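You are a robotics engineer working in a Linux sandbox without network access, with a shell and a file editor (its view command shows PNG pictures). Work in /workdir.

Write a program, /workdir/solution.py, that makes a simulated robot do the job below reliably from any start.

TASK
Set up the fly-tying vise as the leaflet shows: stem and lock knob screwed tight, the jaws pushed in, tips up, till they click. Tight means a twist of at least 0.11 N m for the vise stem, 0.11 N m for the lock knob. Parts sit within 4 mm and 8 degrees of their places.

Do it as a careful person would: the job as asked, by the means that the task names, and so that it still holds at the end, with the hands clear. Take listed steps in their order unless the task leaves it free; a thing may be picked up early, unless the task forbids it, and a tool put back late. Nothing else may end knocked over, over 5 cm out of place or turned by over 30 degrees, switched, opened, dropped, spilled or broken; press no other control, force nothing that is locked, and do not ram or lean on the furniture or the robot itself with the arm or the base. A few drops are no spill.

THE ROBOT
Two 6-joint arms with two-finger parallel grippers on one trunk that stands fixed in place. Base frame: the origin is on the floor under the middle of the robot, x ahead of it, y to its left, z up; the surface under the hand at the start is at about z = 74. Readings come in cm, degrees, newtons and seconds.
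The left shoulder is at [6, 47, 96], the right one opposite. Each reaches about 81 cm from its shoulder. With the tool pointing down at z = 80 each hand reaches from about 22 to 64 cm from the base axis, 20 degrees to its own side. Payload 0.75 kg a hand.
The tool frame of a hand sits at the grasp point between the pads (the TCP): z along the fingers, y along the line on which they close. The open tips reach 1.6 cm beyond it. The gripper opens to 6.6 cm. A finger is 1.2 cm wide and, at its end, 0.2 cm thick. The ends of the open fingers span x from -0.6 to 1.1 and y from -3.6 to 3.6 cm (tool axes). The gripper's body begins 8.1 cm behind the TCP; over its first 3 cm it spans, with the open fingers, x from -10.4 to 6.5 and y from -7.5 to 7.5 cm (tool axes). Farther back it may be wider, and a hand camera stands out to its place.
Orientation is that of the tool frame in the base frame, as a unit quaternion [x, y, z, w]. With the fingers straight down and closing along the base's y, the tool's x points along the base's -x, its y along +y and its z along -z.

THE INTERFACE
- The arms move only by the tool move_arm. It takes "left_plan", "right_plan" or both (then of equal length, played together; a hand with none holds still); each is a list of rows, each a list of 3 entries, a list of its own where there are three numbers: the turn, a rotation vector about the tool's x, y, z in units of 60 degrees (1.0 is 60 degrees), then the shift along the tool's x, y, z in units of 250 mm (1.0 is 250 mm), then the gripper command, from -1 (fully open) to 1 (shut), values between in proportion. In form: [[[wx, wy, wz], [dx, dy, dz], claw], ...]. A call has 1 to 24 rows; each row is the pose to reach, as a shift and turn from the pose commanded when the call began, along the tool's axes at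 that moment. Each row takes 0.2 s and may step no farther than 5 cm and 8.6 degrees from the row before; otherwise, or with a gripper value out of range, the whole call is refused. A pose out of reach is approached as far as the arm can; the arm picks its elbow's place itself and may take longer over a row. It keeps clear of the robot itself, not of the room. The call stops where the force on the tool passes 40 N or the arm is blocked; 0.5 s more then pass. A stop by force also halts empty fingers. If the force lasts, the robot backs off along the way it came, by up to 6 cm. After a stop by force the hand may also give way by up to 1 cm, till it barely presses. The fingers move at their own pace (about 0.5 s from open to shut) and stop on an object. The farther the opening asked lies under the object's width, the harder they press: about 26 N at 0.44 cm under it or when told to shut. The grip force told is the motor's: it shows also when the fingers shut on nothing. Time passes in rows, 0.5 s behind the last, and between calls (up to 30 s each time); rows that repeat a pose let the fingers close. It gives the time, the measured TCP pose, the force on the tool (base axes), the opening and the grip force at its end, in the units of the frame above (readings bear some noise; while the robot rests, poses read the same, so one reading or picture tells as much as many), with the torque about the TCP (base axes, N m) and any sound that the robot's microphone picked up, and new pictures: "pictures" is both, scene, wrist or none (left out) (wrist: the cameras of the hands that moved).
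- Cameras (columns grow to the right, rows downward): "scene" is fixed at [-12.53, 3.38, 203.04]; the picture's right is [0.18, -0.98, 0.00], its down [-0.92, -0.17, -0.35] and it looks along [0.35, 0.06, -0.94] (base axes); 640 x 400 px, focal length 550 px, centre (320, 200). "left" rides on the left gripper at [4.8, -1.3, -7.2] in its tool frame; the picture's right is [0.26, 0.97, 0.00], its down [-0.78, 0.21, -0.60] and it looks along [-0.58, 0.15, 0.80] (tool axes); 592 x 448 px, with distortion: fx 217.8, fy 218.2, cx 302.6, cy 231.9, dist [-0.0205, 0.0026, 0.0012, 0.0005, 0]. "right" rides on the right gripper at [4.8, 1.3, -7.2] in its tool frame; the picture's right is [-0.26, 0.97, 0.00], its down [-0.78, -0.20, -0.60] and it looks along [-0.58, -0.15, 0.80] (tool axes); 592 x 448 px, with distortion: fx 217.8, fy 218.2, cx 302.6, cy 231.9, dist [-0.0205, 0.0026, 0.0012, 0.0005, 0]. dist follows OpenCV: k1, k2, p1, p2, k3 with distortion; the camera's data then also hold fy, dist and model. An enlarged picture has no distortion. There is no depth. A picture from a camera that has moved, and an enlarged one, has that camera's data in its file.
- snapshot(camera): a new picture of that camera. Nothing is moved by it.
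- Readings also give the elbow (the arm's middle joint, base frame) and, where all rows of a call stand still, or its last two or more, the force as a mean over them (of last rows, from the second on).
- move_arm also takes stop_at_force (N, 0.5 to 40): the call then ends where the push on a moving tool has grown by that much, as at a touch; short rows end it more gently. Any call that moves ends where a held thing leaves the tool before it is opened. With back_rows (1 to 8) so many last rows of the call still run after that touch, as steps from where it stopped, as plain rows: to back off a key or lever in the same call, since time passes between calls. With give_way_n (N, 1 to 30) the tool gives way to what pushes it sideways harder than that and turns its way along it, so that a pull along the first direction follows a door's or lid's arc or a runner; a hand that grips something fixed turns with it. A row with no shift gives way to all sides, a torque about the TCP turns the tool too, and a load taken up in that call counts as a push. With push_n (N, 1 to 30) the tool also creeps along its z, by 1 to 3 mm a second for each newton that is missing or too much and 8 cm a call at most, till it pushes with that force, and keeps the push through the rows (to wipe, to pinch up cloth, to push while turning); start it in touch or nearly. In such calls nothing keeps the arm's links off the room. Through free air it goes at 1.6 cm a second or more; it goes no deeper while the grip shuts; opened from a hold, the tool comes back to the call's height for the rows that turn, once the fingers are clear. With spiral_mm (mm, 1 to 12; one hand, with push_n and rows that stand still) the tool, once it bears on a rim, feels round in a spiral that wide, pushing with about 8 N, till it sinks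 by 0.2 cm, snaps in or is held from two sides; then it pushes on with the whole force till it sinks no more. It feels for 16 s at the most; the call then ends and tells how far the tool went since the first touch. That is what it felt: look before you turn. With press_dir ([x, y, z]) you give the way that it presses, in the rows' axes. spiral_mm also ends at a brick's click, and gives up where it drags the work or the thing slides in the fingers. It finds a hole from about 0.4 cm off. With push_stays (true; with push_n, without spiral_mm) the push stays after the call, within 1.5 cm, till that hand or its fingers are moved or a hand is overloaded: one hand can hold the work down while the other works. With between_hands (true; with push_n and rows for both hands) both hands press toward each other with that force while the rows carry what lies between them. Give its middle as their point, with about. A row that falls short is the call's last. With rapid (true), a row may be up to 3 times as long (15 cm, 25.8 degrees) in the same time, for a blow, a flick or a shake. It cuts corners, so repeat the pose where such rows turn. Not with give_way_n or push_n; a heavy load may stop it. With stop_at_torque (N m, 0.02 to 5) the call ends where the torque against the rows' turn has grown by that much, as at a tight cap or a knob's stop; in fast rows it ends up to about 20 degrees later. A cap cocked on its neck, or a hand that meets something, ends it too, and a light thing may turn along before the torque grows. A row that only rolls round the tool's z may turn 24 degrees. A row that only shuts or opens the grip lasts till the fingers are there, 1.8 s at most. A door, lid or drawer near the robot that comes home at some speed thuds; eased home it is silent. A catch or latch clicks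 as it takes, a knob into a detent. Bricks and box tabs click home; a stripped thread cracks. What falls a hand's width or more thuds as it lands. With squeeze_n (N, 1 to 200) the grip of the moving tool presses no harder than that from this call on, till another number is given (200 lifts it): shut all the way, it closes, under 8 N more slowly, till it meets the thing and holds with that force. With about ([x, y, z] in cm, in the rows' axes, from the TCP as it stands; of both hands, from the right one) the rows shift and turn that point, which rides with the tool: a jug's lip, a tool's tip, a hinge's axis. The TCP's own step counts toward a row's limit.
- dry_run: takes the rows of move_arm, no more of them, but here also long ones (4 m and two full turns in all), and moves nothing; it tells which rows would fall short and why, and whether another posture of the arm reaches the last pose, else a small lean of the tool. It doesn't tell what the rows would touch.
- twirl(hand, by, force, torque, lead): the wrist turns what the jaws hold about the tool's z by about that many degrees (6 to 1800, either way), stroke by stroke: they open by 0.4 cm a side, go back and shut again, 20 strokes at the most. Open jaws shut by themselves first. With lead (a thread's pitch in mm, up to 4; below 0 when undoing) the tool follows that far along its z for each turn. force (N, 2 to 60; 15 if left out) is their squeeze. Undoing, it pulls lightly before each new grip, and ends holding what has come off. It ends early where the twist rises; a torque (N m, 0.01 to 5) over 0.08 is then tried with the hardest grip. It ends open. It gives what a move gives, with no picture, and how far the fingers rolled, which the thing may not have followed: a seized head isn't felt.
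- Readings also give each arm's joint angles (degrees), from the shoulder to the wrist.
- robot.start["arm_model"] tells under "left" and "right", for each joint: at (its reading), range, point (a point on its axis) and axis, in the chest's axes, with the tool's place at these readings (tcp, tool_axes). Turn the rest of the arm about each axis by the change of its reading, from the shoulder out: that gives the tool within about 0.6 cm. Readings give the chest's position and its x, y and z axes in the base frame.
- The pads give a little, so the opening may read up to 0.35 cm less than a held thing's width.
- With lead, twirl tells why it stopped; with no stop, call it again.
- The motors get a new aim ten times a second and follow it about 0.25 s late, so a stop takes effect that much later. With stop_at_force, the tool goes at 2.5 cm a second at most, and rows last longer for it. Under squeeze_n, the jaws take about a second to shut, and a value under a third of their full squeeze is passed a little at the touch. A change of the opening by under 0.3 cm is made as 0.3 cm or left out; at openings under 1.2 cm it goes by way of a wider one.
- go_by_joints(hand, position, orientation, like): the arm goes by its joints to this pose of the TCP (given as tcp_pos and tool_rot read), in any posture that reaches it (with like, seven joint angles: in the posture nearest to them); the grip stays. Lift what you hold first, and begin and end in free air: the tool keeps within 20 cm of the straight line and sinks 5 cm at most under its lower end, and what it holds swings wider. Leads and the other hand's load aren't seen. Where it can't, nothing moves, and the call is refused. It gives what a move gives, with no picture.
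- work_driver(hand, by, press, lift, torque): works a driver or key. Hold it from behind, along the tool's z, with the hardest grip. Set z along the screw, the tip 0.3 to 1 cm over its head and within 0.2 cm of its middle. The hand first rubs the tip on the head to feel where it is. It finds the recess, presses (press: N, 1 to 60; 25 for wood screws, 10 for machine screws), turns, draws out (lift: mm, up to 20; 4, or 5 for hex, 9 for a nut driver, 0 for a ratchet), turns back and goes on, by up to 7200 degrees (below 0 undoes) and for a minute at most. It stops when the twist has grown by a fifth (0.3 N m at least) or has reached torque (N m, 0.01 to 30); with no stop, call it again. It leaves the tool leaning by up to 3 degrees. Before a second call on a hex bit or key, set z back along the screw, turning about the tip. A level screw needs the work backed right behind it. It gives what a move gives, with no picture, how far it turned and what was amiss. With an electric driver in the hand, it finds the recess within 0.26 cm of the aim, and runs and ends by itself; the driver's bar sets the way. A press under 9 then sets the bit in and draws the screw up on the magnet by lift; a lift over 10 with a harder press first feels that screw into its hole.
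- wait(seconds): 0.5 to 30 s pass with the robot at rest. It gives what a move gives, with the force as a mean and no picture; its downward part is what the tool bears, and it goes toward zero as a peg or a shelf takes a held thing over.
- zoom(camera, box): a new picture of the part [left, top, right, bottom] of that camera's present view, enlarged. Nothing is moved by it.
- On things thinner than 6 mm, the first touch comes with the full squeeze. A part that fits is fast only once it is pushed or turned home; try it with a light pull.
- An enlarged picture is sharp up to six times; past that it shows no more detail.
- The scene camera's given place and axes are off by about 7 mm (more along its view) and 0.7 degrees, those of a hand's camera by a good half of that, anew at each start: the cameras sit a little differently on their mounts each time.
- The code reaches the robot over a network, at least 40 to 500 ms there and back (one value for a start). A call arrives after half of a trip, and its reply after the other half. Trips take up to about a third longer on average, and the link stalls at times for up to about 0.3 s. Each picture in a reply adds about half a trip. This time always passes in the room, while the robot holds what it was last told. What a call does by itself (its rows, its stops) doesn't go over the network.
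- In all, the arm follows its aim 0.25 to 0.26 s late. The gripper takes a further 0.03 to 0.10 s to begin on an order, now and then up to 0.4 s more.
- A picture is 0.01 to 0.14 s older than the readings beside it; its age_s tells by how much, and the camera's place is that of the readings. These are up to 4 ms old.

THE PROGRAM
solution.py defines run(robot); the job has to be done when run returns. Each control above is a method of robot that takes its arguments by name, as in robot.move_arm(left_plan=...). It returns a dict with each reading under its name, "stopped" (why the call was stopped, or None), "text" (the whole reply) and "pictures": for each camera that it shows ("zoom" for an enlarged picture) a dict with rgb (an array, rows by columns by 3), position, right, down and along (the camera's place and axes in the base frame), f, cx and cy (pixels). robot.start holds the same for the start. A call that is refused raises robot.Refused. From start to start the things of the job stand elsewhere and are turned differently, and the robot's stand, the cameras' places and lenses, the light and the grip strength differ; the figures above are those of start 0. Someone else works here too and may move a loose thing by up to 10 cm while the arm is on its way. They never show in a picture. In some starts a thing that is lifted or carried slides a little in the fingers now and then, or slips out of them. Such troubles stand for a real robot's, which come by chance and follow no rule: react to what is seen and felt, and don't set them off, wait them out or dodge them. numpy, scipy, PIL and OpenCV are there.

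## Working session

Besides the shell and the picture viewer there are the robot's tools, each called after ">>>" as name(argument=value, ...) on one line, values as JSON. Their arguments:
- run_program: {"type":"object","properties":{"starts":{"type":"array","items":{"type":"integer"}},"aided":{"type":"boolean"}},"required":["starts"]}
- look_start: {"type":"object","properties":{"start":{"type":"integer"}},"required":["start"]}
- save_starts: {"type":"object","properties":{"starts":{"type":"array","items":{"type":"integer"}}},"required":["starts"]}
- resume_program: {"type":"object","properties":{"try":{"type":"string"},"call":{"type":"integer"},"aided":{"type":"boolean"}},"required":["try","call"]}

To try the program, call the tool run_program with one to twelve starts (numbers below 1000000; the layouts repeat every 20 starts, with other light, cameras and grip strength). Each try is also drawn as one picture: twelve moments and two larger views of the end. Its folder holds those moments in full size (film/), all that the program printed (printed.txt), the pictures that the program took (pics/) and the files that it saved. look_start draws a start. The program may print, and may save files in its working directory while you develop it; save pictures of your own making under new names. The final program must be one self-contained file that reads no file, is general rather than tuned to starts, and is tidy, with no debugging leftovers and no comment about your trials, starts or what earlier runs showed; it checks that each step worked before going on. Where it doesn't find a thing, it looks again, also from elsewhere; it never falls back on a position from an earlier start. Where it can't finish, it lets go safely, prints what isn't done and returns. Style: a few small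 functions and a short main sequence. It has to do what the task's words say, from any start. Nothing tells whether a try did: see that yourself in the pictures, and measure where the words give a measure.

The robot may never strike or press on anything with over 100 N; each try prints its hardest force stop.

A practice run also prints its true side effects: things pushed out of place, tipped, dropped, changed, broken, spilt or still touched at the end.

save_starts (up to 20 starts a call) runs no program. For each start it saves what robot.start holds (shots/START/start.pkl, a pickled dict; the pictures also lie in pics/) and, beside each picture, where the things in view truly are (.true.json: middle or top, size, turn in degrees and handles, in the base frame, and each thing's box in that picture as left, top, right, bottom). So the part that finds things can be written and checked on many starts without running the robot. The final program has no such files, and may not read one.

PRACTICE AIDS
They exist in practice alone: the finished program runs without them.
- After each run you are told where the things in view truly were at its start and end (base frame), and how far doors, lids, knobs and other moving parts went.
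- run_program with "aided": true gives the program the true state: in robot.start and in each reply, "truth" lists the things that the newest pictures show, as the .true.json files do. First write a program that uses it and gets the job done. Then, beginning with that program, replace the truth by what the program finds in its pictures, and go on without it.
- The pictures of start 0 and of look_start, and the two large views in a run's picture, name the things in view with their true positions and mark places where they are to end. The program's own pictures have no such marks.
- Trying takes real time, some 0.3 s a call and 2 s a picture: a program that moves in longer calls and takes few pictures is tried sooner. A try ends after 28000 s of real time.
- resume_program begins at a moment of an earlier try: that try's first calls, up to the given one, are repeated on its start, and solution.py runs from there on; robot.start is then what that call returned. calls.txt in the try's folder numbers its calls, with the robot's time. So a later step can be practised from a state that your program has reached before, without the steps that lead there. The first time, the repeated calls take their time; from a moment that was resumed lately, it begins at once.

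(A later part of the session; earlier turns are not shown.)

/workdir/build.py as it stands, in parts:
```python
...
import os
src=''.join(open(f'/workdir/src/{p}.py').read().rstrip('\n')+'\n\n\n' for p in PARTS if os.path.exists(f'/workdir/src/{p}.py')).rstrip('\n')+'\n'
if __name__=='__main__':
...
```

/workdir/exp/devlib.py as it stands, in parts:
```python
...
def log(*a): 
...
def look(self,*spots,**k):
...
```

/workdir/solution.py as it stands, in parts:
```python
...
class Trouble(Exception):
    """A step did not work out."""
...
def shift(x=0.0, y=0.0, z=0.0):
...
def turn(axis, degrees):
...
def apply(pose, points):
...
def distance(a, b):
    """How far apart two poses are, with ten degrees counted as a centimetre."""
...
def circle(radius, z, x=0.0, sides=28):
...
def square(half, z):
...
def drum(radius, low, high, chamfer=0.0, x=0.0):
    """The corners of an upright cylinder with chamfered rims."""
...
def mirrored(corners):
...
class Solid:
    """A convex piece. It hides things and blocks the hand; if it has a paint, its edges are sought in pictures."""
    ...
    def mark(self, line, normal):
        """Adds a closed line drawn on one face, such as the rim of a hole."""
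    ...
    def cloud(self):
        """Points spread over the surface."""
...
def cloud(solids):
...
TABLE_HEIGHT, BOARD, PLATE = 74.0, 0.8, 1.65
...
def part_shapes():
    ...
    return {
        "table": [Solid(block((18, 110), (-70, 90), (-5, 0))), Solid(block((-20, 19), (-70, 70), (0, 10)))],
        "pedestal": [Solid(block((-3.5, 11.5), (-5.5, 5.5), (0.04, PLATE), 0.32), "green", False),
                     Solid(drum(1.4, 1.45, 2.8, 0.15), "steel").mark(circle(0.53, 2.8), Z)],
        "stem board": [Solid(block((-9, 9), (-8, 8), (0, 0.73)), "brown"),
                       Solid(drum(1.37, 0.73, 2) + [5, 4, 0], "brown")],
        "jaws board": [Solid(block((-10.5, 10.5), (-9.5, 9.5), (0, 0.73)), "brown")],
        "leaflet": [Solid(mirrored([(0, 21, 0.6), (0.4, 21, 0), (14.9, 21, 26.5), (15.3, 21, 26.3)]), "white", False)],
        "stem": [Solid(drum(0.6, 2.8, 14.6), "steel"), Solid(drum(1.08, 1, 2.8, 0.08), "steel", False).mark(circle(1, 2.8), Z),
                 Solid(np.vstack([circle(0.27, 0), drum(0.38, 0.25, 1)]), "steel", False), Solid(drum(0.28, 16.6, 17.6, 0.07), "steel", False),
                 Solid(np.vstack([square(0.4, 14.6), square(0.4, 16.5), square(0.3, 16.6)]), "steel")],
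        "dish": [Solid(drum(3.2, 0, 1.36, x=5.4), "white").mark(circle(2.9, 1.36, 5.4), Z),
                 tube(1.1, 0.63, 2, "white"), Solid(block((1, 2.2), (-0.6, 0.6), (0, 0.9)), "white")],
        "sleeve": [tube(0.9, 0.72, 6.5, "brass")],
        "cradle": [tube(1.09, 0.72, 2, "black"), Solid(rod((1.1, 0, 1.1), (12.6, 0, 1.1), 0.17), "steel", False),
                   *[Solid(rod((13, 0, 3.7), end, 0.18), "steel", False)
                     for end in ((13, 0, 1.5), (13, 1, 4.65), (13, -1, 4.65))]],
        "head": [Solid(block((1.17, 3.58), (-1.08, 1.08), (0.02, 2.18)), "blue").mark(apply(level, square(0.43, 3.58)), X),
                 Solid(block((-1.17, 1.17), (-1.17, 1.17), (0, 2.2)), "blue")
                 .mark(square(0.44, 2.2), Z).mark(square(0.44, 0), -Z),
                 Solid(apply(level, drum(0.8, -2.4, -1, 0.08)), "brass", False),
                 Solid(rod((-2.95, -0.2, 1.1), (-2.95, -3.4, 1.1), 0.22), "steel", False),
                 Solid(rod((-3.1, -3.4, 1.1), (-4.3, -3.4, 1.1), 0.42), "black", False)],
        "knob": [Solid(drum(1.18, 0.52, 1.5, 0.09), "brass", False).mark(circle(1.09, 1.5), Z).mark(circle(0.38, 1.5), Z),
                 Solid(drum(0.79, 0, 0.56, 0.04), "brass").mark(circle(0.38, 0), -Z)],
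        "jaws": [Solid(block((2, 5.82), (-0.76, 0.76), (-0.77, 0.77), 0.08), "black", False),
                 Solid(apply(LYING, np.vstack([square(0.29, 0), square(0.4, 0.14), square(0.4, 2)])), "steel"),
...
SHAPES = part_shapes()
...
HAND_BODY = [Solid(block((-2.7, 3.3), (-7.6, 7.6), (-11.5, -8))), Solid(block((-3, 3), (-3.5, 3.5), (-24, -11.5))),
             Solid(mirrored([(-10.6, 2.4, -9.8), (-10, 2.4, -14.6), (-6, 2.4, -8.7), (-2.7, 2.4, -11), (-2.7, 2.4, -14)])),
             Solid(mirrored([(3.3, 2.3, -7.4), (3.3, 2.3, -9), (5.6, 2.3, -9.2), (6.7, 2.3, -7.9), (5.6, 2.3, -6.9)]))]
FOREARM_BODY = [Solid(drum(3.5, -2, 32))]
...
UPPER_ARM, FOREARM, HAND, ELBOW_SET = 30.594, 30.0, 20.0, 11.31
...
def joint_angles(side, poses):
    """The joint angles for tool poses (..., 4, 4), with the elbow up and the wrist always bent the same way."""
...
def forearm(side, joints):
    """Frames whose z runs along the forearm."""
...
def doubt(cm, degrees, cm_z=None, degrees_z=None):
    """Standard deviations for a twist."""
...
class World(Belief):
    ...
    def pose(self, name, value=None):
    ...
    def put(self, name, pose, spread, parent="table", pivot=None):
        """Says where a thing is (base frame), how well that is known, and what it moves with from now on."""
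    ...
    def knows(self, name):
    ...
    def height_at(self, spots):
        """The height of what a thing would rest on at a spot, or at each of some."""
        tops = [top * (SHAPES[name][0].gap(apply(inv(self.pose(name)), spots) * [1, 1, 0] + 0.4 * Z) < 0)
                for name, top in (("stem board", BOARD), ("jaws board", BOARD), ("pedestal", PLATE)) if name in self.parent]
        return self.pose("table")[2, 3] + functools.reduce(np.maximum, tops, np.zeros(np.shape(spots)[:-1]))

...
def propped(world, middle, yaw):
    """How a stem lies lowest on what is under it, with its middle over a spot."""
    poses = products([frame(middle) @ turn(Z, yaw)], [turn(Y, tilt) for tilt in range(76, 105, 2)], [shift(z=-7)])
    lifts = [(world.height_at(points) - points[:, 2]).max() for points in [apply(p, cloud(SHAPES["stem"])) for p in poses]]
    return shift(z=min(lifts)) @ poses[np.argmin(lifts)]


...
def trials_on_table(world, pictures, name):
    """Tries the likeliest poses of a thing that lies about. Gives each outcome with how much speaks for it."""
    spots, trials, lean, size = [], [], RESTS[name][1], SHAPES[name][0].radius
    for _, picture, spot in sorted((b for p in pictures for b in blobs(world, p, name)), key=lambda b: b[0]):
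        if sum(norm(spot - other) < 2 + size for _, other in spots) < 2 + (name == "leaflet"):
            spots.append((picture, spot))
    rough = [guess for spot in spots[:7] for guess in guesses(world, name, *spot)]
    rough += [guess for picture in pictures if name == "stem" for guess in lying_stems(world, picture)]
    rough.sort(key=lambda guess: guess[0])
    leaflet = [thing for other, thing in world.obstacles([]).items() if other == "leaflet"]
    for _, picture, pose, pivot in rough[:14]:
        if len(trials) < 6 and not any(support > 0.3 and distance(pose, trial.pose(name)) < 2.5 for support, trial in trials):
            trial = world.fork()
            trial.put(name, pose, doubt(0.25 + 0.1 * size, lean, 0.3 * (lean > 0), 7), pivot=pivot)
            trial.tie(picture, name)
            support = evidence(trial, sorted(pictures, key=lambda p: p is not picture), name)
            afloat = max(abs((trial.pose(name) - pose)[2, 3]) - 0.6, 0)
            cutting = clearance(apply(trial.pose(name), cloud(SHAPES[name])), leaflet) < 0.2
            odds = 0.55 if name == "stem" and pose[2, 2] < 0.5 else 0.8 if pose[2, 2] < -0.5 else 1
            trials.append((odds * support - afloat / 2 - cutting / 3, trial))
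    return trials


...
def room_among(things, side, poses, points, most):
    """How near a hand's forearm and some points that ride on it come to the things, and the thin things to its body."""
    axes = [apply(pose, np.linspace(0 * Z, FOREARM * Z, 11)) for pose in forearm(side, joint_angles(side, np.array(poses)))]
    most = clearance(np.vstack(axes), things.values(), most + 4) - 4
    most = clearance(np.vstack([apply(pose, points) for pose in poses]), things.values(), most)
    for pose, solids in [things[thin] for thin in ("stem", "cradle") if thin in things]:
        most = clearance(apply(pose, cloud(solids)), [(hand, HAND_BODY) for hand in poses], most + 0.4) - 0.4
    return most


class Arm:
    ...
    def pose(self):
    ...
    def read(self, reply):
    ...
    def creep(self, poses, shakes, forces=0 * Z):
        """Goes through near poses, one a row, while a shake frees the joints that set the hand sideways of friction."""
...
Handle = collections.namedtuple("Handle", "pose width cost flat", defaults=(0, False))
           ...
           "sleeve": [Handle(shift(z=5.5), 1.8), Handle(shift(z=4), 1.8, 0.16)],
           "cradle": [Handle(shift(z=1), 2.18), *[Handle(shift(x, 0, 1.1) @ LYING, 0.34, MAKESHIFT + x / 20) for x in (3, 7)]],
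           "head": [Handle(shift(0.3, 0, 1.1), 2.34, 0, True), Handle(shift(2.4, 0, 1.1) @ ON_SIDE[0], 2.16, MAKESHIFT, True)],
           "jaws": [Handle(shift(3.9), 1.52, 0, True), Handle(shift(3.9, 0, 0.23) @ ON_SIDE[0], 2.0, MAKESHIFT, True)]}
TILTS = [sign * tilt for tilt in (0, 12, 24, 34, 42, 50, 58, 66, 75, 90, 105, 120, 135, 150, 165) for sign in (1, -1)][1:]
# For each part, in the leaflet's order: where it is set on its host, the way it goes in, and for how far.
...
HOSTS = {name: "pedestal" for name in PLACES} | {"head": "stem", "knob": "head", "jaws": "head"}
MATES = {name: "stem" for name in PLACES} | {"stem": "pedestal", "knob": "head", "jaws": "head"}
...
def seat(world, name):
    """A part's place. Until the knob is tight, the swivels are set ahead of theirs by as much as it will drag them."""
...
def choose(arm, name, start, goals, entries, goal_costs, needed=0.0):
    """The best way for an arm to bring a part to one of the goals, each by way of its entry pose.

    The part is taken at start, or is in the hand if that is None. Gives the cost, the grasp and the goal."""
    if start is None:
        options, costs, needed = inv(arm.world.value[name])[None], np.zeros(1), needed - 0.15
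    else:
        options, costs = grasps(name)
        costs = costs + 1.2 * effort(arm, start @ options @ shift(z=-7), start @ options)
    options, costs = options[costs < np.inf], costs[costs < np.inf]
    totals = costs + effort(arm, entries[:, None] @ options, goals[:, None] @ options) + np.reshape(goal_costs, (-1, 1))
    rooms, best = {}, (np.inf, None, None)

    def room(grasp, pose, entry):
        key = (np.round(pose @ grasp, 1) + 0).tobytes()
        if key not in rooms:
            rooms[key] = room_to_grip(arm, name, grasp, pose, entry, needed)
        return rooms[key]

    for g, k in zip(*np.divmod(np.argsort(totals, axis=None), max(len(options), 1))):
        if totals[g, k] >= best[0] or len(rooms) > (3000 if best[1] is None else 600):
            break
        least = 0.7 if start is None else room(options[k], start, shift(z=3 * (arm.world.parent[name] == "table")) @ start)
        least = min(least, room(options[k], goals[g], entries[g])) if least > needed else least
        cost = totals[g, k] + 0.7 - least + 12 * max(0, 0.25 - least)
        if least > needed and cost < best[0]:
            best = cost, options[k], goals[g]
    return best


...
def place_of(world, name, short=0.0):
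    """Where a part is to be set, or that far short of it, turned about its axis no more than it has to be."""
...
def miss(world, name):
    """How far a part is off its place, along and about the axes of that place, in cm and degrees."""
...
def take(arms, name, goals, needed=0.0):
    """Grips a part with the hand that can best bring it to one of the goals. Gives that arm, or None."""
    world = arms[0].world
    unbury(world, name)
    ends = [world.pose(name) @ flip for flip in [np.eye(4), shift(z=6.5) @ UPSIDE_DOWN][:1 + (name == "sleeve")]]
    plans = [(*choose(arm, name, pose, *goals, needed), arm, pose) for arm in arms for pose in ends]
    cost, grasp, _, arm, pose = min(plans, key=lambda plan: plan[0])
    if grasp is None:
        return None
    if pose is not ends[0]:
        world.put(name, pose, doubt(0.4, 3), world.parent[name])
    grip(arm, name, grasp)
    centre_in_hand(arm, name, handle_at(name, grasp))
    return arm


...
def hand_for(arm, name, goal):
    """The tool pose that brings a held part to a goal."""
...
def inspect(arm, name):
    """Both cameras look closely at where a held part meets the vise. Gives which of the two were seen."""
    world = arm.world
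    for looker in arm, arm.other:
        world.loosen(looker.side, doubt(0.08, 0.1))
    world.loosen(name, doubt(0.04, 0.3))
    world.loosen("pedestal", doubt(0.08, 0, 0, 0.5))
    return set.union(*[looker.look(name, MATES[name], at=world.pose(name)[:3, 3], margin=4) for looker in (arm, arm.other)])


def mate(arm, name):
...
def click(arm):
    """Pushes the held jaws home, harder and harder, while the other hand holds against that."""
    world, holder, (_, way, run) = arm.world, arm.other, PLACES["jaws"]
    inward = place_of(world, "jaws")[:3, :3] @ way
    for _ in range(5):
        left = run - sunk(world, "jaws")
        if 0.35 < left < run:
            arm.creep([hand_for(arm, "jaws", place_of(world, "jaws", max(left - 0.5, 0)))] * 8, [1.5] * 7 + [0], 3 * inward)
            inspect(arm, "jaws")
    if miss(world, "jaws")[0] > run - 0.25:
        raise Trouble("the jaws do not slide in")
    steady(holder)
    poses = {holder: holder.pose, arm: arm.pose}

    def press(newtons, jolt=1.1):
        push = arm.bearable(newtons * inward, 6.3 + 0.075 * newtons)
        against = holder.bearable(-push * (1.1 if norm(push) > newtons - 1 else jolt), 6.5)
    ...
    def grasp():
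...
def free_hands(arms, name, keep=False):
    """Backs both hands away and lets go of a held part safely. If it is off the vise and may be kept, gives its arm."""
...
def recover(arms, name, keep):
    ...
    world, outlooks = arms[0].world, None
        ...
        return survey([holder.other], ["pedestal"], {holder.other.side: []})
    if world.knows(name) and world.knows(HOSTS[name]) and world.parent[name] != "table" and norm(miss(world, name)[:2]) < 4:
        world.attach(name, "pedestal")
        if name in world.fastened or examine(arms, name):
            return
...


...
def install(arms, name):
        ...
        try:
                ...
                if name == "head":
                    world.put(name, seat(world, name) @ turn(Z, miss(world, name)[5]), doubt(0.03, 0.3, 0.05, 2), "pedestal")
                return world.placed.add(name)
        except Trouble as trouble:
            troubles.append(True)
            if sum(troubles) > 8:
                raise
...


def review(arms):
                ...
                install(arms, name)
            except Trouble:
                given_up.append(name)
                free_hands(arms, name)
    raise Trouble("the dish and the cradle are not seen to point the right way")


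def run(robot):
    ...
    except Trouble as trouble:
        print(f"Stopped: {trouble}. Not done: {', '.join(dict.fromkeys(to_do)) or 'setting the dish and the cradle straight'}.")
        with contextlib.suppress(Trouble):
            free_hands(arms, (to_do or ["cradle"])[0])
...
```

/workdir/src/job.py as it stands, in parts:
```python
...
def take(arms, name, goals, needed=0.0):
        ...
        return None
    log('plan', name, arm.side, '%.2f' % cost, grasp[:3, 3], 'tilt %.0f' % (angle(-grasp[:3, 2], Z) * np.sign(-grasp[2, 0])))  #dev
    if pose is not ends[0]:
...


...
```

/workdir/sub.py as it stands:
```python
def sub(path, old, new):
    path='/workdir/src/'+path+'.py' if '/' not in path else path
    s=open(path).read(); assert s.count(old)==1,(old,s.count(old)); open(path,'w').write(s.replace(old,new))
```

```bash
cd /workdir && cp -r src src_1015 && cat > /tmp/e1.py <<'EOF'
from sub import sub
import glob
def any_sub(old,new):
    hits=[p for p in glob.glob('/workdir/src/*.py') if old in open(p).read() and 'base0' not in p and 'kin0' not in p]
    assert len(hits)==1,(old,hits)
    sub(hits[0],old,new)
any_sub('''        "stem": [Solid(drum(0.6, 2.8, 14.6), "steel"), Solid(drum(1.08, 1, 2.8, 0.08), "steel", False).mark(circle(1, 2.8), Z),
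                 Solid(np.vstack([circle(0.27, 0), drum(0.38, 0.25, 1)]), "steel", False), Solid(drum(0.28, 16.6, 17.6, 0.07), "steel", False),
''','''        "stem": [Solid(drum(0.6, 2.8, 14.6), "steel"),
                 Solid(drum(1.08, 1, 2.8, 0.08), "steel", False).mark(circle(1, 2.8), Z),
                 Solid(np.vstack([circle(0.27, 0), drum(0.38, 0.25, 1)]), "steel", False),
                 Solid(drum(0.28, 16.6, 17.6, 0.07), "steel", False),
''')
any_sub('''"blue").mark(apply(level, square(0.43, 3.58)), X),''','''"blue")
                 .mark(apply(level, square(0.43, 3.58)), X),''')
any_sub('''             Solid(mirrored([(-10.6, 2.4, -9.8), (-10, 2.4, -14.6), (-6, 2.4, -8.7), (-2.7, 2.4, -11), (-2.7, 2.4, -14)])),''',
'''             Solid(mirrored([(-10.6, 2.4, -9.8), (-10, 2.4, -14.6), (-6, 2.4, -8.7), (-2.7, 2.4, -11),
                             (-2.7, 2.4, -14)])),''')
any_sub('''                for name, top in (("stem board", BOARD), ("jaws board", BOARD), ("pedestal", PLATE)) if name in self.parent]''',
'''                for name, top in (("stem board", BOARD), ("jaws board", BOARD), ("pedestal", PLATE))
                if name in self.parent]''')
any_sub('''    lifts = [(world.height_at(points) - points[:, 2]).max() for points in [apply(p, cloud(SHAPES["stem"])) for p in poses]]
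''','''    clouds = [apply(pose, cloud(SHAPES["stem"])) for pose in poses]
    lifts = [(world.height_at(points) - points[:, 2]).max() for points in clouds]
''')
any_sub('''        if len(trials) < 6 and not any(support > 0.3 and distance(pose, trial.pose(name)) < 2.5 for support, trial in trials):
''','''        if len(trials) < 6 and not any(support > 0.3 and distance(pose, trial.pose(name)) < 2.5
                                       for support, trial in trials):
''')
any_sub('''    axes = [apply(pose, np.linspace(0 * Z, FOREARM * Z, 11)) for pose in forearm(side, joint_angles(side, np.array(poses)))]
''','''    forearms = forearm(side, joint_angles(side, np.array(poses)))
    axes = [apply(pose, np.linspace(0 * Z, FOREARM * Z, 11)) for pose in forearms]
''')
any_sub('''[Handle(shift(z=1), 2.18), *[Handle(''','''[Handle(shift(z=1), 2.18),
                      *[Handle(''')
any_sub('''[Handle(shift(0.3, 0, 1.1), 2.34, 0, True), Handle(''','''[Handle(shift(0.3, 0, 1.1), 2.34, 0, True),
                    Handle(''')
any_sub('''[Handle(shift(3.9), 1.52, 0, True), Handle(''','''[Handle(shift(3.9), 1.52, 0, True),
                    Handle(''')
any_sub('''        least = 0.7 if start is None else room(options[k], start, shift(z=3 * (arm.world.parent[name] == "table")) @ start)
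''','''        least = 0.7
        if start is not None:
            least = room(options[k], start, shift(z=3 * (arm.world.parent[name] == "table")) @ start)
''')
any_sub('''    return set.union(*[looker.look(name, MATES[name], at=world.pose(name)[:3, 3], margin=4) for looker in (arm, arm.other)])
''','''    return set.union(*[looker.look(name, MATES[name], at=world.pose(name)[:3, 3], margin=4)
                       for looker in (arm, arm.other)])
''')
any_sub('''            arm.creep([hand_for(arm, "jaws", place_of(world, "jaws", max(left - 0.5, 0)))] * 8, [1.5] * 7 + [0], 3 * inward)
''','''            further = hand_for(arm, "jaws", place_of(world, "jaws", max(left - 0.5, 0)))
            arm.creep([further] * 8, [1.5] * 7 + [0], 3 * inward)
''')
any_sub('''    if world.knows(name) and world.knows(HOSTS[name]) and world.parent[name] != "table" and norm(miss(world, name)[:2]) < 4:
''','''    off_table = world.knows(name) and world.knows(HOSTS[name]) and world.parent[name] != "table"
    if off_table and norm(miss(world, name)[:2]) < 4:
''')
any_sub('''                    world.put(name, seat(world, name) @ turn(Z, miss(world, name)[5]), doubt(0.03, 0.3, 0.05, 2), "pedestal")
''','''                    seated = seat(world, name) @ turn(Z, miss(world, name)[5])
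                    world.put(name, seated, doubt(0.03, 0.3, 0.05, 2), "pedestal")
''')
any_sub('''        print(f"Stopped: {trouble}. Not done: {', '.join(dict.fromkeys(to_do)) or 'setting the dish and the cradle straight'}.")
''','''        undone = ", ".join(dict.fromkeys(to_do)) or "setting the dish and the cradle straight"
        print(f"Stopped: {trouble}. Not done: {undone}.")
''')
any_sub('''        except Trouble as trouble:
            log('TROUBLE', trouble); print('TROUBLE', trouble)  #dev
            troubles.append(True)''','''        except Trouble:
            log('TROUBLE', sys.exc_info()[1]); print('TROUBLE', sys.exc_info()[1])  #dev
            troubles.append(True)''')
any_sub('''        except Trouble as trouble:
            log('TROUBLE', trouble); print('TROUBLE', trouble)  #dev
            free_hands(arms, "cradle")''','''        except Trouble:
            log('TROUBLE', sys.exc_info()[1]); print('TROUBLE', sys.exc_info()[1])  #dev
            free_hands(arms, "cradle")''')
any_sub('''    cost, grasp, _, arm, pose = min(plans, key=lambda plan: plan[0])''','''    _, grasp, _, arm, pose = min(plans, key=lambda plan: plan[0])''')
any_sub('''arm.side, '%.2f' % cost, grasp[:3, 3]''','''arm.side, '%.2f' % min(p[0] for p in plans), grasp[:3, 3]''')
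EOF
PYTHONPATH=/workdir python3 /tmp/e1.py && grep -n "import" exp/devlib.py | head -5; grep -n 'Trouble("\|Trouble(f"' src/*.py | grep -v "base0\|kin0"; python3 build.py final
cat > /tmp/unused.py <<'EOF'
import ast,sys,collections,builtins
src=open('/workdir/solution.py').read(); t=ast.parse(src)
names=collections.Counter(n.id for n in ast.walk(t) if isinstance(n,ast.Name) and isinstance(n.ctx,ast.Load))
attrs=collections.Counter(n.attr for n in ast.walk(t) if isinstance(n,ast.Attribute) and isinstance(n.ctx,ast.Load))
for n in ast.walk(t):
    if isinstance(n,(ast.FunctionDef,ast.ClassDef)) and not names[n.name] and not attrs[n.name] and not n.name.startswith('__'): print('unused def',n.name,n.lineno)
    if isinstance(n,ast.Attribute) and isinstance(n.ctx,ast.Store) and not attrs[n.attr]: print('unused attr',n.attr,n.lineno)
top=set(dir(builtins))
for n in t.body:
    if isinstance(n,(ast.FunctionDef,ast.ClassDef)): top.add(n.name)
    elif isinstance(n,(ast.Import,ast.ImportFrom)):
        for a in n.names:
            nm=(a.asname or a.name).split('.')[0]; top.add(nm)
            if not names[nm]: print('unused import',nm)
    else:
        for m in ast.walk(n):
            if isinstance(m,ast.Name) and isinstance(m.ctx,ast.Store):
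                top.add(m.id)
                if not names[m.id]: print('unused const',m.id,m.lineno)
def funcs(n):
    for c in n.body:
        if isinstance(c,ast.FunctionDef): yield c
        elif isinstance(c,ast.ClassDef): yield from funcs(c)
for f in funcs(t):
    st={m.id for m in ast.walk(f) if isinstance(m,ast.Name) and isinstance(m.ctx,ast.Store)}|{m.arg for m in ast.walk(f) if isinstance(m,ast.arg)}|{m.name for m in ast.walk(f) if isinstance(m,(ast.FunctionDef,ast.ExceptHandler)) and m.name and m is not f}
    ld={m.id for m in ast.walk(f) if isinstance(m,ast.Name) and isinstance(m.ctx,ast.Load)}
    for u in st-ld-{'_','self'}: print('unused local',f.name,u)
    for u in ld-st-top: print('UNDEFINED',f.name,u)
EOF
python3 /tmp/unused.py; awk 'length>120 {print FNR": "length}' solution.py
```

```text
1:import pickle, time, sys, os
src/arm.py:83:            raise Trouble(f"a move was refused: {refusal}") from None
src/arm.py:88:            raise Trouble(f"the {self.side} arm was stopped: {reply['stopped']}")
src/arm.py:129:            raise Trouble("the wrist is at the end of its travel")
src/arm.py:234:                raise Trouble("there is no free way for the " + self.side + " arm")
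src/arm.py:243:                raise Trouble("the " + self.side + " arm has run into something")
src/job.py:30:        raise Trouble("not found: " + ", ".join(missing))
src/job.py:107:            raise Trouble("the " + name + " is not where it was")
src/job.py:110:            raise Trouble("there is no room for the hand at the " + name)
src/job.py:122:        raise Trouble("the grip on the " + name + " missed")
src/job.py:156:        raise Trouble("the " + name + " has slipped out")
src/job.py:174:        raise Trouble("there is no way to take the " + name)
src/job.py:202:        raise Trouble("there is no place to lay the " + name + " down")
src/job.py:210:        raise Trouble("the " + name + " has rolled away")
src/job.py:222:        raise Trouble("the pedestal is out of reach")
src/job.py:237:        raise Trouble("the pedestal is not where it was drawn")
src/job.py:274:            raise Trouble("the " + name + " is not seen in the hand")
src/job.py:292:    raise Trouble("the " + name + " does not go in")
src/job.py:322:    raise Trouble("the " + name + " catches on the stem")
src/job.py:348:        raise Trouble("the " + name + " has not stayed where it was laid")
src/job.py:357:        raise Trouble("the vise cannot be steadied")
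src/job.py:374:        raise Trouble("the jaws do not slide in")
src/job.py:402:        raise Trouble("the jaws do not click")
src/job.py:420:    raise Trouble("the " + name + " lies badly in the hand")
src/job.py:428:        raise Trouble(f"the {name} and the {MATES[name]} are not both seen")
src/job.py:467:        raise Trouble("the " + name + " has not stayed in its seat")
src/job.py:501:        raise Trouble("the grip on the " + name + " has slipped")
src/job.py:534:    raise Trouble("the " + name + " does not come tight")
src/job.py:653:            raise Trouble("the " + name + " cannot be reached to set it right")
src/job.py:681:    raise Trouble("the " + name + " keeps ending up amiss")
src/job.py:706:    raise Trouble("the dish and the cradle are not seen to point the right way")
224: 122
388: 121
690: 121
1098: 122
1246: 122
1262: 121
1278: 121
1359: 121
1384: 121
1391: 121
1547: 121
1925: 121
```

```bash
cd /workdir && cat > /tmp/e2.py <<'EOF'
from sub import sub
import re
for old,new in [('"the " + name + " is not where it was"','f"cannot find the {name} where last seen"'),
 ('"the " + name + " has slipped out"','f"the hand has lost the {name}"'),
 ('"the " + name + " has rolled away"','f"cannot find the {name} where laid down"'),
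 ('"the " + name + " is not seen in the hand"','f"cannot see the {name} in the hand"'),
 ('"the " + name + " does not go in"','f"cannot get the {name} in"'),
 ('"the " + name + " lies badly in the hand"','f"the hand has a bad hold on the {name}"'),
 ('"the " + name + " keeps ending up amiss"','f"cannot get the {name} to stay in place"')]:
    sub('job',old,new)
for p in ['job','arm']:
    f=f'/workdir/src/{p}.py'; s=open(f).read()
    s=re.sub(r'Trouble\("([^"]*)" \+ (name|self\.side) \+ "([^"]*)"\)',r'Trouble(f"\1{\2}\3")',s)
    s=re.sub(r'Trouble\("([^"]*)" \+ name\)',r'Trouble(f"\1{name}")',s)
    open(f,'w').write(s)
EOF
PYTHONPATH=/workdir python3 /tmp/e2.py && python3 build.py final && python3 /tmp/unused.py && python3 -c "import solution" && grep -n "Trouble(" solution.py | head -40
```

```text
17:class Trouble(Exception):
1020:            raise Trouble(f"a move was refused: {refusal}") from None
1025:            raise Trouble(f"the {self.side} arm was stopped: {reply['stopped']}")
1066:            raise Trouble("the wrist is at the end of its travel")
1170:                raise Trouble(f"there is no free way for the {self.side} arm")
1179:                raise Trouble(f"the {self.side} arm has run into something")
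1425:        raise Trouble("not found: " + ", ".join(missing))
1499:            raise Trouble(f"cannot find the {name} where last seen")
1502:            raise Trouble(f"there is no room for the hand at the {name}")
1513:        raise Trouble(f"the grip on the {name} missed")
1546:        raise Trouble(f"the hand has lost the {name}")
1564:        raise Trouble(f"there is no way to take the {name}")
1592:        raise Trouble(f"there is no place to lay the {name} down")
1599:        raise Trouble(f"cannot find the {name} where laid down")
1611:        raise Trouble("the pedestal is out of reach")
1626:        raise Trouble("the pedestal is not where it was drawn")
1661:            raise Trouble(f"cannot see the {name} in the hand")
1678:    raise Trouble(f"cannot get the {name} in")
1706:    raise Trouble(f"the {name} catches on the stem")
1731:        raise Trouble(f"the {name} has not stayed where it was laid")
1739:        raise Trouble("the vise cannot be steadied")
1754:        raise Trouble("the jaws do not slide in")
1780:        raise Trouble("the jaws do not click")
1798:    raise Trouble(f"the hand has a bad hold on the {name}")
1806:        raise Trouble(f"the {name} and the {MATES[name]} are not both seen")
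1844:        raise Trouble(f"the {name} has not stayed in its seat")
1877:        raise Trouble(f"the grip on the {name} has slipped")
1908:    raise Trouble(f"the {name} does not come tight")
2023:            raise Trouble(f"the {name} cannot be reached to set it right")
2049:    raise Trouble(f"cannot get the {name} to stay in place")
2072:    raise Trouble("the dish and the cradle are not seen to point the right way")
```

>>> run_program(starts=[212,213,214,215,216,217,218,219,220,221,222,223])

```text
start 212: the program ran to its end; ended at 812 s after 499 calls; force stops 0; side effects: none; picture: runs/050_start212/film.png
truly, at the start (base frame, cm): vise pedestal middle [43.2, 12.6, 75.4], turned 172.0 degrees; clippings dish middle [36.3, 43.9, 75.8], turned -79.0 degrees; spacer sleeve middle [45.7, 0.4, 78.0], turned -108.0 degrees; bobbin cradle middle [39.6, 28.6, 76.5], turned 82.0 degrees; rotary head middle [36.5, -2.5, 75.9], turned 77.0 degrees; vise stem middle [44.4, -9.9, 83.8], turned -85.0 degrees; lock knob middle [37.2, -16.1, 75.2], turned 7.0 degrees; vise jaws middle [42.9, 42.8, 77.2], turned 76.0 degrees; vise stem board middle [39.9, -5.3, 75.0], turned -85.0 degrees; vise jaws board middle [36.9, 42.3, 74.9], turned -79.0 degrees; leaflet middle [67.0, 10.6, 87.3], turned -100.0 degrees
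truly, at the end (base frame, cm): vise pedestal middle [43.0, 12.4, 75.4], turned 171.0 degrees; clippings dish middle [42.7, 12.4, 79.6], turned 170.0 degrees; spacer sleeve middle [39.1, 13.0, 83.9], turned -167.0 degrees; bobbin cradle middle [42.4, 7.9, 89.3], turned 123.0 degrees; rotary head middle [38.5, 11.7, 91.4], turned -10.0 degrees; vise stem middle [39.0, 13.0, 84.6], turned -98.0 degrees; lock knob middle [39.0, 13.0, 93.3], turned 102.0 degrees; vise jaws middle [45.2, 12.1, 92.0], turned -97.0 degrees; vise jaws board middle [36.8, 42.3, 74.9], turned -79.0 degrees

start 213: the program ran to its end; ended at 973 s after 510 calls; force stops 0; side effects: none; picture: runs/050_start213/film.png
truly, at the start (base frame, cm): vise pedestal middle [35.5, 14.7, 75.4], turned 100.0 degrees; clippings dish middle [52.6, 36.4, 75.4], turned 179.0 degrees; spacer sleeve middle [32.6, 0.4, 77.2], turned 41.0 degrees; bobbin cradle middle [32.4, 36.9, 77.2], turned -78.0 degrees; rotary head middle [37.8, -6.9, 75.9], turned 77.0 degrees; vise stem middle [44.7, -15.3, 83.8], turned -92.0 degrees; lock knob middle [35.7, -16.0, 75.5], turned -92.0 degrees; vise jaws middle [44.5, 38.9, 77.2], turned 88.0 degrees; vise stem board middle [40.9, -10.1, 75.0], turned -92.0 degrees; leaflet middle [66.4, 5.2, 87.3], turned -83.0 degrees; vise jaws board middle [38.5, 38.2, 74.9], turned -78.0 degrees
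truly, at the end (base frame, cm): vise pedestal middle [35.7, 15.0, 75.4], turned 103.0 degrees; clippings dish middle [35.4, 15.2, 79.6], turned 100.0 degrees; spacer sleeve middle [34.8, 18.9, 83.9], turned 12.0 degrees; bobbin cradle middle [31.1, 14.0, 89.3], turned 53.0 degrees; rotary head middle [33.4, 19.0, 91.4], turned -90.0 degrees; vise stem middle [34.8, 18.9, 84.6], turned 11.0 degrees; lock knob middle [34.8, 18.9, 93.3], turned 164.0 degrees; vise jaws middle [35.8, 12.8, 92.0], turned -169.0 degrees; vise jaws board middle [38.3, 38.3, 74.9], turned -77.0 degrees

start 214: the program ran to its end; ended at 1300 s after 626 calls; force stops 0; side effects: none; picture: runs/050_start214/film.png
truly, at the start (base frame, cm): vise pedestal middle [47.9, 12.7, 75.4], turned -153.0 degrees; clippings dish middle [58.9, 40.0, 75.0], turned -42.0 degrees; spacer sleeve middle [48.0, -0.4, 78.0], turned -150.0 degrees; bobbin cradle middle [36.9, 37.4, 77.2], turned -88.0 degrees; rotary head middle [41.3, -7.0, 75.9], turned 90.0 degrees; vise stem middle [50.3, -13.0, 83.8], turned -75.0 degrees; lock knob middle [42.4, -13.8, 75.5], turned -58.0 degrees; vise jaws middle [49.1, 37.2, 77.2], turned 83.0 degrees; vise stem board middle [45.2, -9.2, 75.0], turned -75.0 degrees; vise jaws board middle [43.1, 37.6, 74.9], turned -88.0 degrees; leaflet middle [71.2, 10.7, 87.3], turned -95.0 degrees
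truly, at the end (base frame, cm): vise pedestal middle [47.9, 12.6, 75.4], turned -152.0 degrees; clippings dish middle [47.8, 12.3, 79.6], turned -156.0 degrees; spacer sleeve middle [44.4, 10.8, 83.9], turned 119.0 degrees; bobbin cradle middle [50.0, 8.3, 89.3], turned 156.0 degrees; rotary head middle [44.6, 9.4, 91.4], turned 21.0 degrees; vise stem middle [44.4, 10.8, 84.6], turned 25.0 degrees; lock knob middle [44.4, 10.8, 93.3], turned -149.0 degrees; vise jaws middle [50.0, 13.4, 92.0], turned 33.0 degrees; vise jaws board middle [43.1, 37.6, 74.9], turned -88.0 degrees

start 215: the program ran to its end; ended at 943 s after 517 calls; force stops 0; side effects: none; picture: runs/050_start215/film.png
truly, at the start (base frame, cm): vise pedestal middle [41.3, 9.4, 75.4], turned -31.0 degrees; clippings dish middle [37.7, 33.6, 75.8], turned -97.0 degrees; spacer sleeve middle [43.9, -8.9, 78.0], turned -92.0 degrees; bobbin cradle middle [31.5, 32.7, 77.2], turned -97.0 degrees; rotary head middle [36.2, -10.5, 75.9], turned 71.0 degrees; vise stem middle [43.1, -18.9, 83.8], turned -92.0 degrees; lock knob middle [34.8, -24.4, 75.2], turned -6.0 degrees; vise jaws middle [43.5, 30.5, 77.2], turned 74.0 degrees; vise jaws board middle [37.7, 31.9, 74.9], turned -97.0 degrees; vise stem board middle [39.3, -13.8, 75.0], turned -92.0 degrees; leaflet middle [65.3, 10.7, 87.3], turned -100.0 degrees
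truly, at the end (base frame, cm): vise pedestal middle [40.8, 9.9, 75.4], turned -30.0 degrees; clippings dish middle [40.9, 9.6, 79.6], turned -29.0 degrees; spacer sleeve middle [44.2, 7.9, 83.9], turned -110.0 degrees; bobbin cradle middle [43.0, 13.9, 89.3], turned -79.0 degrees; rotary head middle [45.2, 8.9, 91.4], turned 136.0 degrees; vise stem middle [44.2, 7.9, 84.6], turned -118.0 degrees; lock knob middle [44.2, 7.9, 93.3], turned 176.0 degrees; vise jaws middle [38.8, 10.9, 92.0], turned -128.0 degrees; vise jaws board middle [37.7, 31.9, 74.9], turned -97.0 degrees

start 216: the program ran to its end; ended at 1193 s after 691 calls; force stops 0; side effects: none; picture: runs/050_start216/film.png
truly, at the start (base frame, cm): vise pedestal middle [45.1, 11.5, 75.4], turned 19.0 degrees; clippings dish middle [41.6, 38.3, 75.8], turned -125.0 degrees; spacer sleeve middle [42.9, -15.2, 78.0], turned -6.0 degrees; bobbin cradle middle [55.7, 46.9, 76.1], turned -81.0 degrees; rotary head middle [40.6, -7.2, 75.9], turned 77.0 degrees; vise stem middle [47.9, -15.2, 83.8], turned -89.0 degrees; lock knob middle [49.8, 0.8, 74.7], turned -19.0 degrees; vise jaws middle [45.4, 32.8, 77.2], turned 37.0 degrees; vise stem board middle [43.8, -10.3, 75.0], turned -89.0 degrees; vise jaws board middle [40.8, 36.7, 74.9], turned -125.0 degrees; leaflet middle [68.3, 5.0, 87.3], turned -83.0 degrees
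truly, at the end (base frame, cm): vise pedestal middle [45.3, 12.5, 75.4], turned 25.0 degrees; clippings dish middle [45.6, 12.4, 79.6], turned 28.0 degrees; spacer sleeve middle [48.9, 14.2, 83.9], turned -67.0 degrees; bobbin cradle middle [43.4, 16.7, 89.3], turned -25.0 degrees; rotary head middle [48.6, 15.5, 91.4], turned -157.0 degrees; vise stem middle [48.9, 14.2, 84.6], turned 117.0 degrees; lock knob middle [48.9, 14.2, 93.3], turned -128.0 degrees; vise jaws middle [43.3, 11.5, 92.0], turned 117.0 degrees; vise jaws board middle [40.8, 36.7, 74.9], turned -125.0 degrees

start 217: the program ran to its end; ended at 2132 s after 1264 calls; force stops 0; side effects: none; picture: runs/050_start217/film.png
truly, at the start (base frame, cm): vise pedestal middle [36.3, 16.0, 75.4], turned -178.0 degrees; clippings dish middle [53.7, 48.2, 75.0], turned 66.0 degrees; spacer sleeve middle [44.9, 4.7, 78.0], turned -106.0 degrees; bobbin cradle middle [34.9, 43.8, 76.9], turned -171.0 degrees; rotary head middle [36.0, 0.1, 75.9], turned 69.0 degrees; vise stem middle [42.7, -8.4, 83.8], turned -93.0 degrees; lock knob middle [37.5, -10.9, 75.5], turned -93.0 degrees; vise jaws middle [43.9, 41.8, 77.2], turned 77.0 degrees; vise stem board middle [38.9, -3.2, 75.0], turned -93.0 degrees; vise jaws board middle [38.0, 42.9, 74.9], turned -95.0 degrees; leaflet middle [66.0, 11.9, 87.3], turned -76.0 degrees
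truly, at the end (base frame, cm): vise pedestal middle [37.9, 8.9, 75.7], turned 133.0 degrees; clippings dish middle [34.4, 8.3, 79.9], turned 78.0 degrees; spacer sleeve middle [35.2, 12.2, 84.0], turned 161.0 degrees; bobbin cradle middle [34.5, 6.3, 89.7], turned 83.0 degrees; rotary head middle [33.9, 11.9, 91.6], turned 89.0 degrees; vise stem middle [35.2, 12.2, 84.8], turned 130.0 degrees; lock knob middle [35.2, 12.5, 93.4], turned 151.0 degrees; vise jaws middle [38.9, 7.5, 92.4], turned 161.0 degrees; vise jaws board middle [38.0, 42.9, 74.9], turned -95.0 degrees
Stopped: the dish and the cradle are not seen to point the right way. Not done: setting the dish and the cradle straight.

start 218: the program ran to its end; ended at 1080 s after 670 calls; force stops 0; side effects: none; picture: runs/050_start218/film.png
truly, at the start (base frame, cm): vise pedestal middle [42.7, 1.1, 75.4], turned -178.0 degrees; clippings dish middle [41.1, 28.3, 75.8], turned -90.0 degrees; spacer sleeve middle [50.2, -11.7, 78.0], turned 12.0 degrees; bobbin cradle middle [41.5, 14.1, 76.5], turned 144.0 degrees; rotary head middle [43.2, -16.5, 75.9], turned 75.0 degrees; vise stem middle [50.1, -24.9, 83.8], turned -92.0 degrees; lock knob middle [39.8, -24.0, 75.5], turned -17.0 degrees; vise jaws middle [47.3, 26.0, 77.2], turned 75.0 degrees; vise stem board middle [46.2, -19.8, 75.0], turned -92.0 degrees; vise jaws board middle [41.3, 26.5, 74.9], turned -90.0 degrees; leaflet middle [65.8, 6.6, 87.3], turned -90.0 degrees
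truly, at the end (base frame, cm): vise pedestal middle [41.8, 1.9, 75.4], turned 178.0 degrees; clippings dish middle [41.5, 1.9, 79.6], turned 179.0 degrees; spacer sleeve middle [37.9, 2.0, 83.9], turned 21.0 degrees; bobbin cradle middle [41.7, -2.7, 89.3], turned 129.0 degrees; rotary head middle [37.4, 0.7, 91.4], turned -6.0 degrees; vise stem middle [37.8, 2.0, 84.6], turned -2.0 degrees; lock knob middle [37.8, 2.0, 93.3], turned -76.0 degrees; vise jaws middle [44.0, 1.7, 92.0], turned -92.0 degrees; vise jaws board middle [41.3, 26.5, 74.9], turned -90.0 degrees; vise stem board middle [46.2, -19.8, 75.0], turned -92.0 degrees

start 219: the program ran to its end; ended at 809 s after 503 calls; force stops 0; side effects: none; picture: runs/050_start219/film.png
truly, at the start (base frame, cm): vise pedestal middle [41.1, 16.8, 75.4], turned -89.0 degrees; clippings dish middle [40.3, 41.9, 75.8], turned -105.0 degrees; spacer sleeve middle [29.8, 1.6, 77.2], turned 3.0 degrees; bobbin cradle middle [34.1, 41.8, 77.2], turned -105.0 degrees; rotary head middle [41.2, -1.5, 75.9], turned 59.0 degrees; vise stem middle [45.1, -11.6, 83.8], turned -110.0 degrees; lock knob middle [33.5, -11.4, 75.5], turned -157.0 degrees; vise jaws middle [45.7, 38.0, 77.2], turned 66.0 degrees; vise stem board middle [43.0, -5.5, 75.0], turned -110.0 degrees; vise jaws board middle [40.0, 40.1, 74.9], turned -105.0 degrees; leaflet middle [65.9, 25.0, 87.3], turned -88.0 degrees
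truly, at the end (base frame, cm): vise pedestal middle [40.9, 16.5, 75.4], turned -88.0 degrees; clippings dish middle [41.3, 16.2, 79.6], turned -93.0 degrees; spacer sleeve middle [41.1, 12.5, 83.9], turned 26.0 degrees; bobbin cradle middle [45.8, 16.4, 89.3], turned -140.0 degrees; rotary head middle [42.5, 12.1, 91.4], turned 78.0 degrees; vise stem middle [41.1, 12.5, 84.6], turned 180.0 degrees; lock knob middle [41.1, 12.5, 93.3], turned -113.0 degrees; vise jaws middle [41.2, 18.7, 92.0], turned 173.0 degrees; vise jaws board middle [40.0, 40.1, 74.9], turned -105.0 degrees

start 220: the program ran to its end; ended at 879 s after 510 calls; force stops 0; side effects: none; picture: runs/050_start220/film.png
truly, at the start (base frame, cm): vise pedestal middle [41.8, 15.5, 75.4], turned 6.0 degrees; clippings dish middle [31.7, 41.0, 75.8], turned -59.0 degrees; spacer sleeve middle [45.4, 0.1, 74.9], turned 92.0 degrees; bobbin cradle middle [43.2, 32.5, 76.5], turned -161.0 degrees; rotary head middle [30.9, -1.3, 75.9], turned 76.0 degrees; vise stem middle [38.0, -9.5, 83.8], turned -90.0 degrees; lock knob middle [37.4, -19.4, 74.7], turned 163.0 degrees; vise jaws middle [38.3, 42.2, 77.2], turned 98.0 degrees; vise stem board middle [34.0, -4.5, 75.0], turned -90.0 degrees; vise jaws board middle [32.8, 39.6, 74.9], turned -59.0 degrees; leaflet middle [62.1, 16.3, 87.3], turned -88.0 degrees
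truly, at the end (base frame, cm): vise pedestal middle [41.9, 15.7, 75.4], turned 7.0 degrees; clippings dish middle [42.1, 15.8, 79.6], turned 6.0 degrees; spacer sleeve middle [45.8, 16.2, 83.9], turned -144.0 degrees; bobbin cradle middle [41.4, 20.4, 89.3], turned -43.0 degrees; rotary head middle [46.0, 17.6, 91.4], turned 178.0 degrees; vise stem middle [45.8, 16.2, 84.6], turned 7.0 degrees; lock knob middle [45.8, 16.2, 93.3], turned 71.0 degrees; vise jaws middle [39.7, 15.2, 92.0], turned -88.0 degrees; vise jaws board middle [32.8, 39.6, 74.9], turned -59.0 degrees

start 221: the program ran to its end; ended at 809 s after 489 calls; force stops 0; side effects: none; picture: runs/050_start221/film.png
truly, at the start (base frame, cm): vise pedestal middle [40.5, 14.0, 75.4], turned -98.0 degrees; clippings dish middle [37.4, 36.7, 75.8], turned 117.0 degrees; spacer sleeve middle [34.5, 0.9, 77.2], turned -72.0 degrees; bobbin cradle middle [52.6, 26.3, 76.1], turned 100.0 degrees; rotary head middle [37.0, -6.9, 75.9], turned 77.0 degrees; vise stem middle [44.5, -14.8, 83.8], turned -88.0 degrees; lock knob middle [45.1, -1.4, 75.5], turned -99.0 degrees; vise jaws middle [44.2, 41.6, 77.2], turned 77.0 degrees; vise stem board middle [40.3, -9.9, 75.0], turned -88.0 degrees; vise jaws board middle [38.1, 41.6, 74.9], turned -84.0 degrees; leaflet middle [66.6, 13.6, 87.3], turned -90.0 degrees
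truly, at the end (base frame, cm): vise pedestal middle [40.4, 13.9, 75.4], turned -99.0 degrees; clippings dish middle [40.3, 13.6, 79.6], turned -99.0 degrees; spacer sleeve middle [39.8, 10.0, 83.9], turned -156.0 degrees; bobbin cradle middle [44.8, 13.3, 89.3], turned -146.0 degrees; rotary head middle [41.1, 9.4, 91.4], turned 78.0 degrees; vise stem middle [39.8, 9.9, 84.6], turned -97.0 degrees; lock knob middle [39.8, 9.9, 93.3], turned 119.0 degrees; vise jaws middle [40.6, 16.1, 92.0], turned 136.0 degrees; vise jaws board middle [38.1, 41.6, 74.9], turned -84.0 degrees

start 222: the program ran to its end; ended at 1174 s after 745 calls; force stops 0; side effects: none; picture: runs/050_start222/film.png
truly, at the start (base frame, cm): vise pedestal middle [43.8, 4.7, 75.4], turned 170.0 degrees; clippings dish middle [36.1, 31.4, 75.8], turned -68.0 degrees; spacer sleeve middle [50.4, -8.6, 75.3], turned -78.0 degrees; bobbin cradle middle [31.1, 27.6, 77.2], turned -68.0 degrees; rotary head middle [36.4, -12.3, 75.9], turned 82.0 degrees; vise stem middle [44.8, -19.2, 83.8], turned -81.0 degrees; lock knob middle [42.1, -10.3, 75.5], turned -179.0 degrees; vise jaws middle [42.7, 31.6, 77.2], turned 103.0 degrees; vise stem board middle [40.0, -14.9, 75.0], turned -81.0 degrees; vise jaws board middle [36.9, 29.9, 74.9], turned -68.0 degrees; leaflet middle [67.1, 5.9, 87.3], turned -95.0 degrees
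truly, at the end (base frame, cm): vise pedestal middle [43.3, 4.1, 75.4], turned 170.0 degrees; clippings dish middle [43.0, 3.9, 79.6], turned 167.0 degrees; spacer sleeve middle [39.3, 4.8, 83.9], turned -163.0 degrees; bobbin cradle middle [42.2, -0.6, 89.3], turned 118.0 degrees; rotary head middle [38.9, 3.5, 91.4], turned -18.0 degrees; vise stem middle [39.3, 4.8, 84.6], turned -3.0 degrees; lock knob middle [39.3, 4.8, 93.3], turned 112.0 degrees; vise jaws middle [45.5, 4.4, 92.0], turned 60.0 degrees; vise jaws board middle [36.9, 29.9, 74.9], turned -68.0 degrees; vise stem board middle [39.9, -15.0, 75.0], turned -81.0 degrees

start 223: the program ran to its end; ended at 962 s after 489 calls; force stops 0; side effects: none; picture: runs/050_start223/film.png
truly, at the start (base frame, cm): vise pedestal middle [43.1, 12.0, 75.4], turned 69.0 degrees; clippings dish middle [38.7, 38.4, 75.8], turned -82.0 degrees; spacer sleeve middle [42.5, 1.4, 75.7], turned 6.0 degrees; bobbin cradle middle [46.1, 26.3, 76.5], turned 180.0 degrees; rotary head middle [35.2, -7.8, 75.9], turned 79.0 degrees; vise stem middle [42.5, -15.8, 83.8], turned -89.0 degrees; lock knob middle [33.5, -16.9, 75.5], turned -89.0 degrees; vise jaws middle [45.2, 37.0, 77.2], turned 74.0 degrees; vise stem board middle [38.4, -10.9, 75.0], turned -89.0 degrees; vise jaws board middle [39.2, 36.7, 74.9], turned -82.0 degrees; leaflet middle [66.8, 18.9, 87.3], turned -94.0 degrees
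truly, at the end (base frame, cm): vise pedestal middle [43.0, 12.1, 75.4], turned 68.0 degrees; clippings dish middle [43.1, 12.3, 79.6], turned 68.0 degrees; spacer sleeve middle [44.6, 15.8, 83.9], turned -168.0 degrees; bobbin cradle middle [38.8, 13.7, 89.3], turned 20.0 degrees; rotary head middle [43.5, 16.7, 91.4], turned -118.0 degrees; vise stem middle [44.5, 15.8, 84.6], turned -24.0 degrees; lock knob middle [44.5, 15.8, 93.3], turned -157.0 degrees; vise jaws middle [42.0, 10.2, 92.0], turned 160.0 degrees; vise jaws board middle [39.2, 36.7, 74.9], turned -82.0 degrees
```

```bash
cd /workdir && cp solution.py solution_050.py && cp -r src src_050 && cat runs/050_start217/printed.txt; ls runs/050_start217; ls runs/050_start217/pics | wc -l; head -c 1500 runs/050_start217/calls.txt; ls -l --time-style=full-iso runs/050_start*/film.png
```

```text
Stopped: the dish and the cradle are not seen to point the right way. Not done: setting the dish and the cradle straight.
calls.txt
film
film.png
pics
printed.txt
solution.py
930
1 2.4 s move_arm
2 3.4 s move_arm
3 3.5 s zoom
4 5.1 s move_arm
5 5.1 s zoom
6 6.9 s move_arm
7 7.0 s zoom
8 8.4 s move_arm
9 8.5 s zoom
10 10.7 s move_arm
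11 12.7 s move_arm
12 12.7 s zoom
13 14.2 s move_arm
14 14.3 s zoom
15 15.9 s move_arm
16 16.0 s zoom
17 17.7 s move_arm
18 17.8 s zoom
19 45.4 s move_arm
20 47.8 s move_arm
21 47.8 s zoom
22 49.4 s move_arm
23 49.5 s zoom
24 51.3 s move_arm
25 51.4 s zoom
26 53.2 s move_arm
27 53.3 s zoom
28 55.1 s move_arm
29 58.0 s move_arm
30 58.1 s zoom
31 59.7 s move_arm
32 59.8 s zoom
33 61.5 s move_arm
34 61.5 s zoom
35 63.1 s move_arm
36 63.2 s zoom
37 66.0 s move_arm
38 66.0 s zoom
39 76.0 s move_arm
40 76.1 s zoom
41 80.8 s move_arm
42 81.8 s move_arm
43 85.7 s move_arm
44 86.5 s move_arm
45 86.5 s zoom
46 88.7 s move_arm
47 88.8 s zoom
48 90.7 s move_arm
49 92.7 s move_arm
50 94.7 s move_arm
51 96.7 s move_arm
52 98.6 s move_arm
53 100.6 s move_arm
54 102.6 s move_arm
55 103.6 s move_arm
56 105.0 s move_arm
57 105.0 s zoom
58 110.0 s move_arm
59 110.0 s zoom
60 115.1 s move_arm
61 115.2 s zoom
62 118.0 s move_arm
63 118.1 s zoom
64 119.6 s zoom
65 121.6 s move_arm
66 121.6 s zoom
67 122.2 s zoom
68 126.1 s move_arm
69 126.2 s zoom
70 126.8 s zoom
71 128.1 s move_arm
72 129.1 s move_arm
73 130.7 s move_arm
74 135.3 s move_arm
75 137.0 s move_arm
76 137.1 s zoom
77 141.6 s move_arm
78 142.6 s move_arm
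79 145.8 s move_arm
80 145.9 s zoom
81 147.4 s move_arm
82 147.5 s zoom
83 149.0 s move_arm
84 151.0 s move_arm
85 151.7 s move_ar-rw-r--r-- 1 agent agent 1715114 1970-01-01 00:00:00.000000000 +0000 runs/050_start212/film.png
-rw-r--r-- 1 agent agent 1802977 1970-01-01 00:00:00.000000000 +0000 runs/050_start213/film.png
-rw-r--r-- 1 agent agent 1512406 1970-01-01 00:00:00.000000000 +0000 runs/050_start214/film.png
-rw-r--r-- 1 agent agent 1662435 1970-01-01 00:00:00.000000000 +0000 runs/050_start215/film.png
-rw-r--r-- 1 agent agent 1610832 1970-01-01 00:00:00.000000000 +0000 runs/050_start216/film.png
-rw-r--r-- 1 agent agent 1606394 1970-01-01 00:00:00.000000000 +0000 runs/050_start217/film.png
-rw-r--r-- 1 agent agent 1564891 1970-01-01 00:00:00.000000000 +0000 runs/050_start218/film.png
-rw-r--r-- 1 agent agent 1521342 1970-01-01 00:00:00.000000000 +0000 runs/050_start219/film.png
-rw-r--r-- 1 agent agent 1497012 1970-01-01 00:00:00.000000000 +0000 runs/050_start220/film.png
-rw-r--r-- 1 agent agent 1403559 1970-01-01 00:00:00.000000000 +0000 runs/050_start221/film.png
-rw-r--r-- 1 agent agent 1548095 1970-01-01 00:00:00.000000000 +0000 runs/050_start222/film.png
-rw-r--r-- 1 agent agent 1594674 1970-01-01 00:00:00.000000000 +0000 runs/050_start223/film.png
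```

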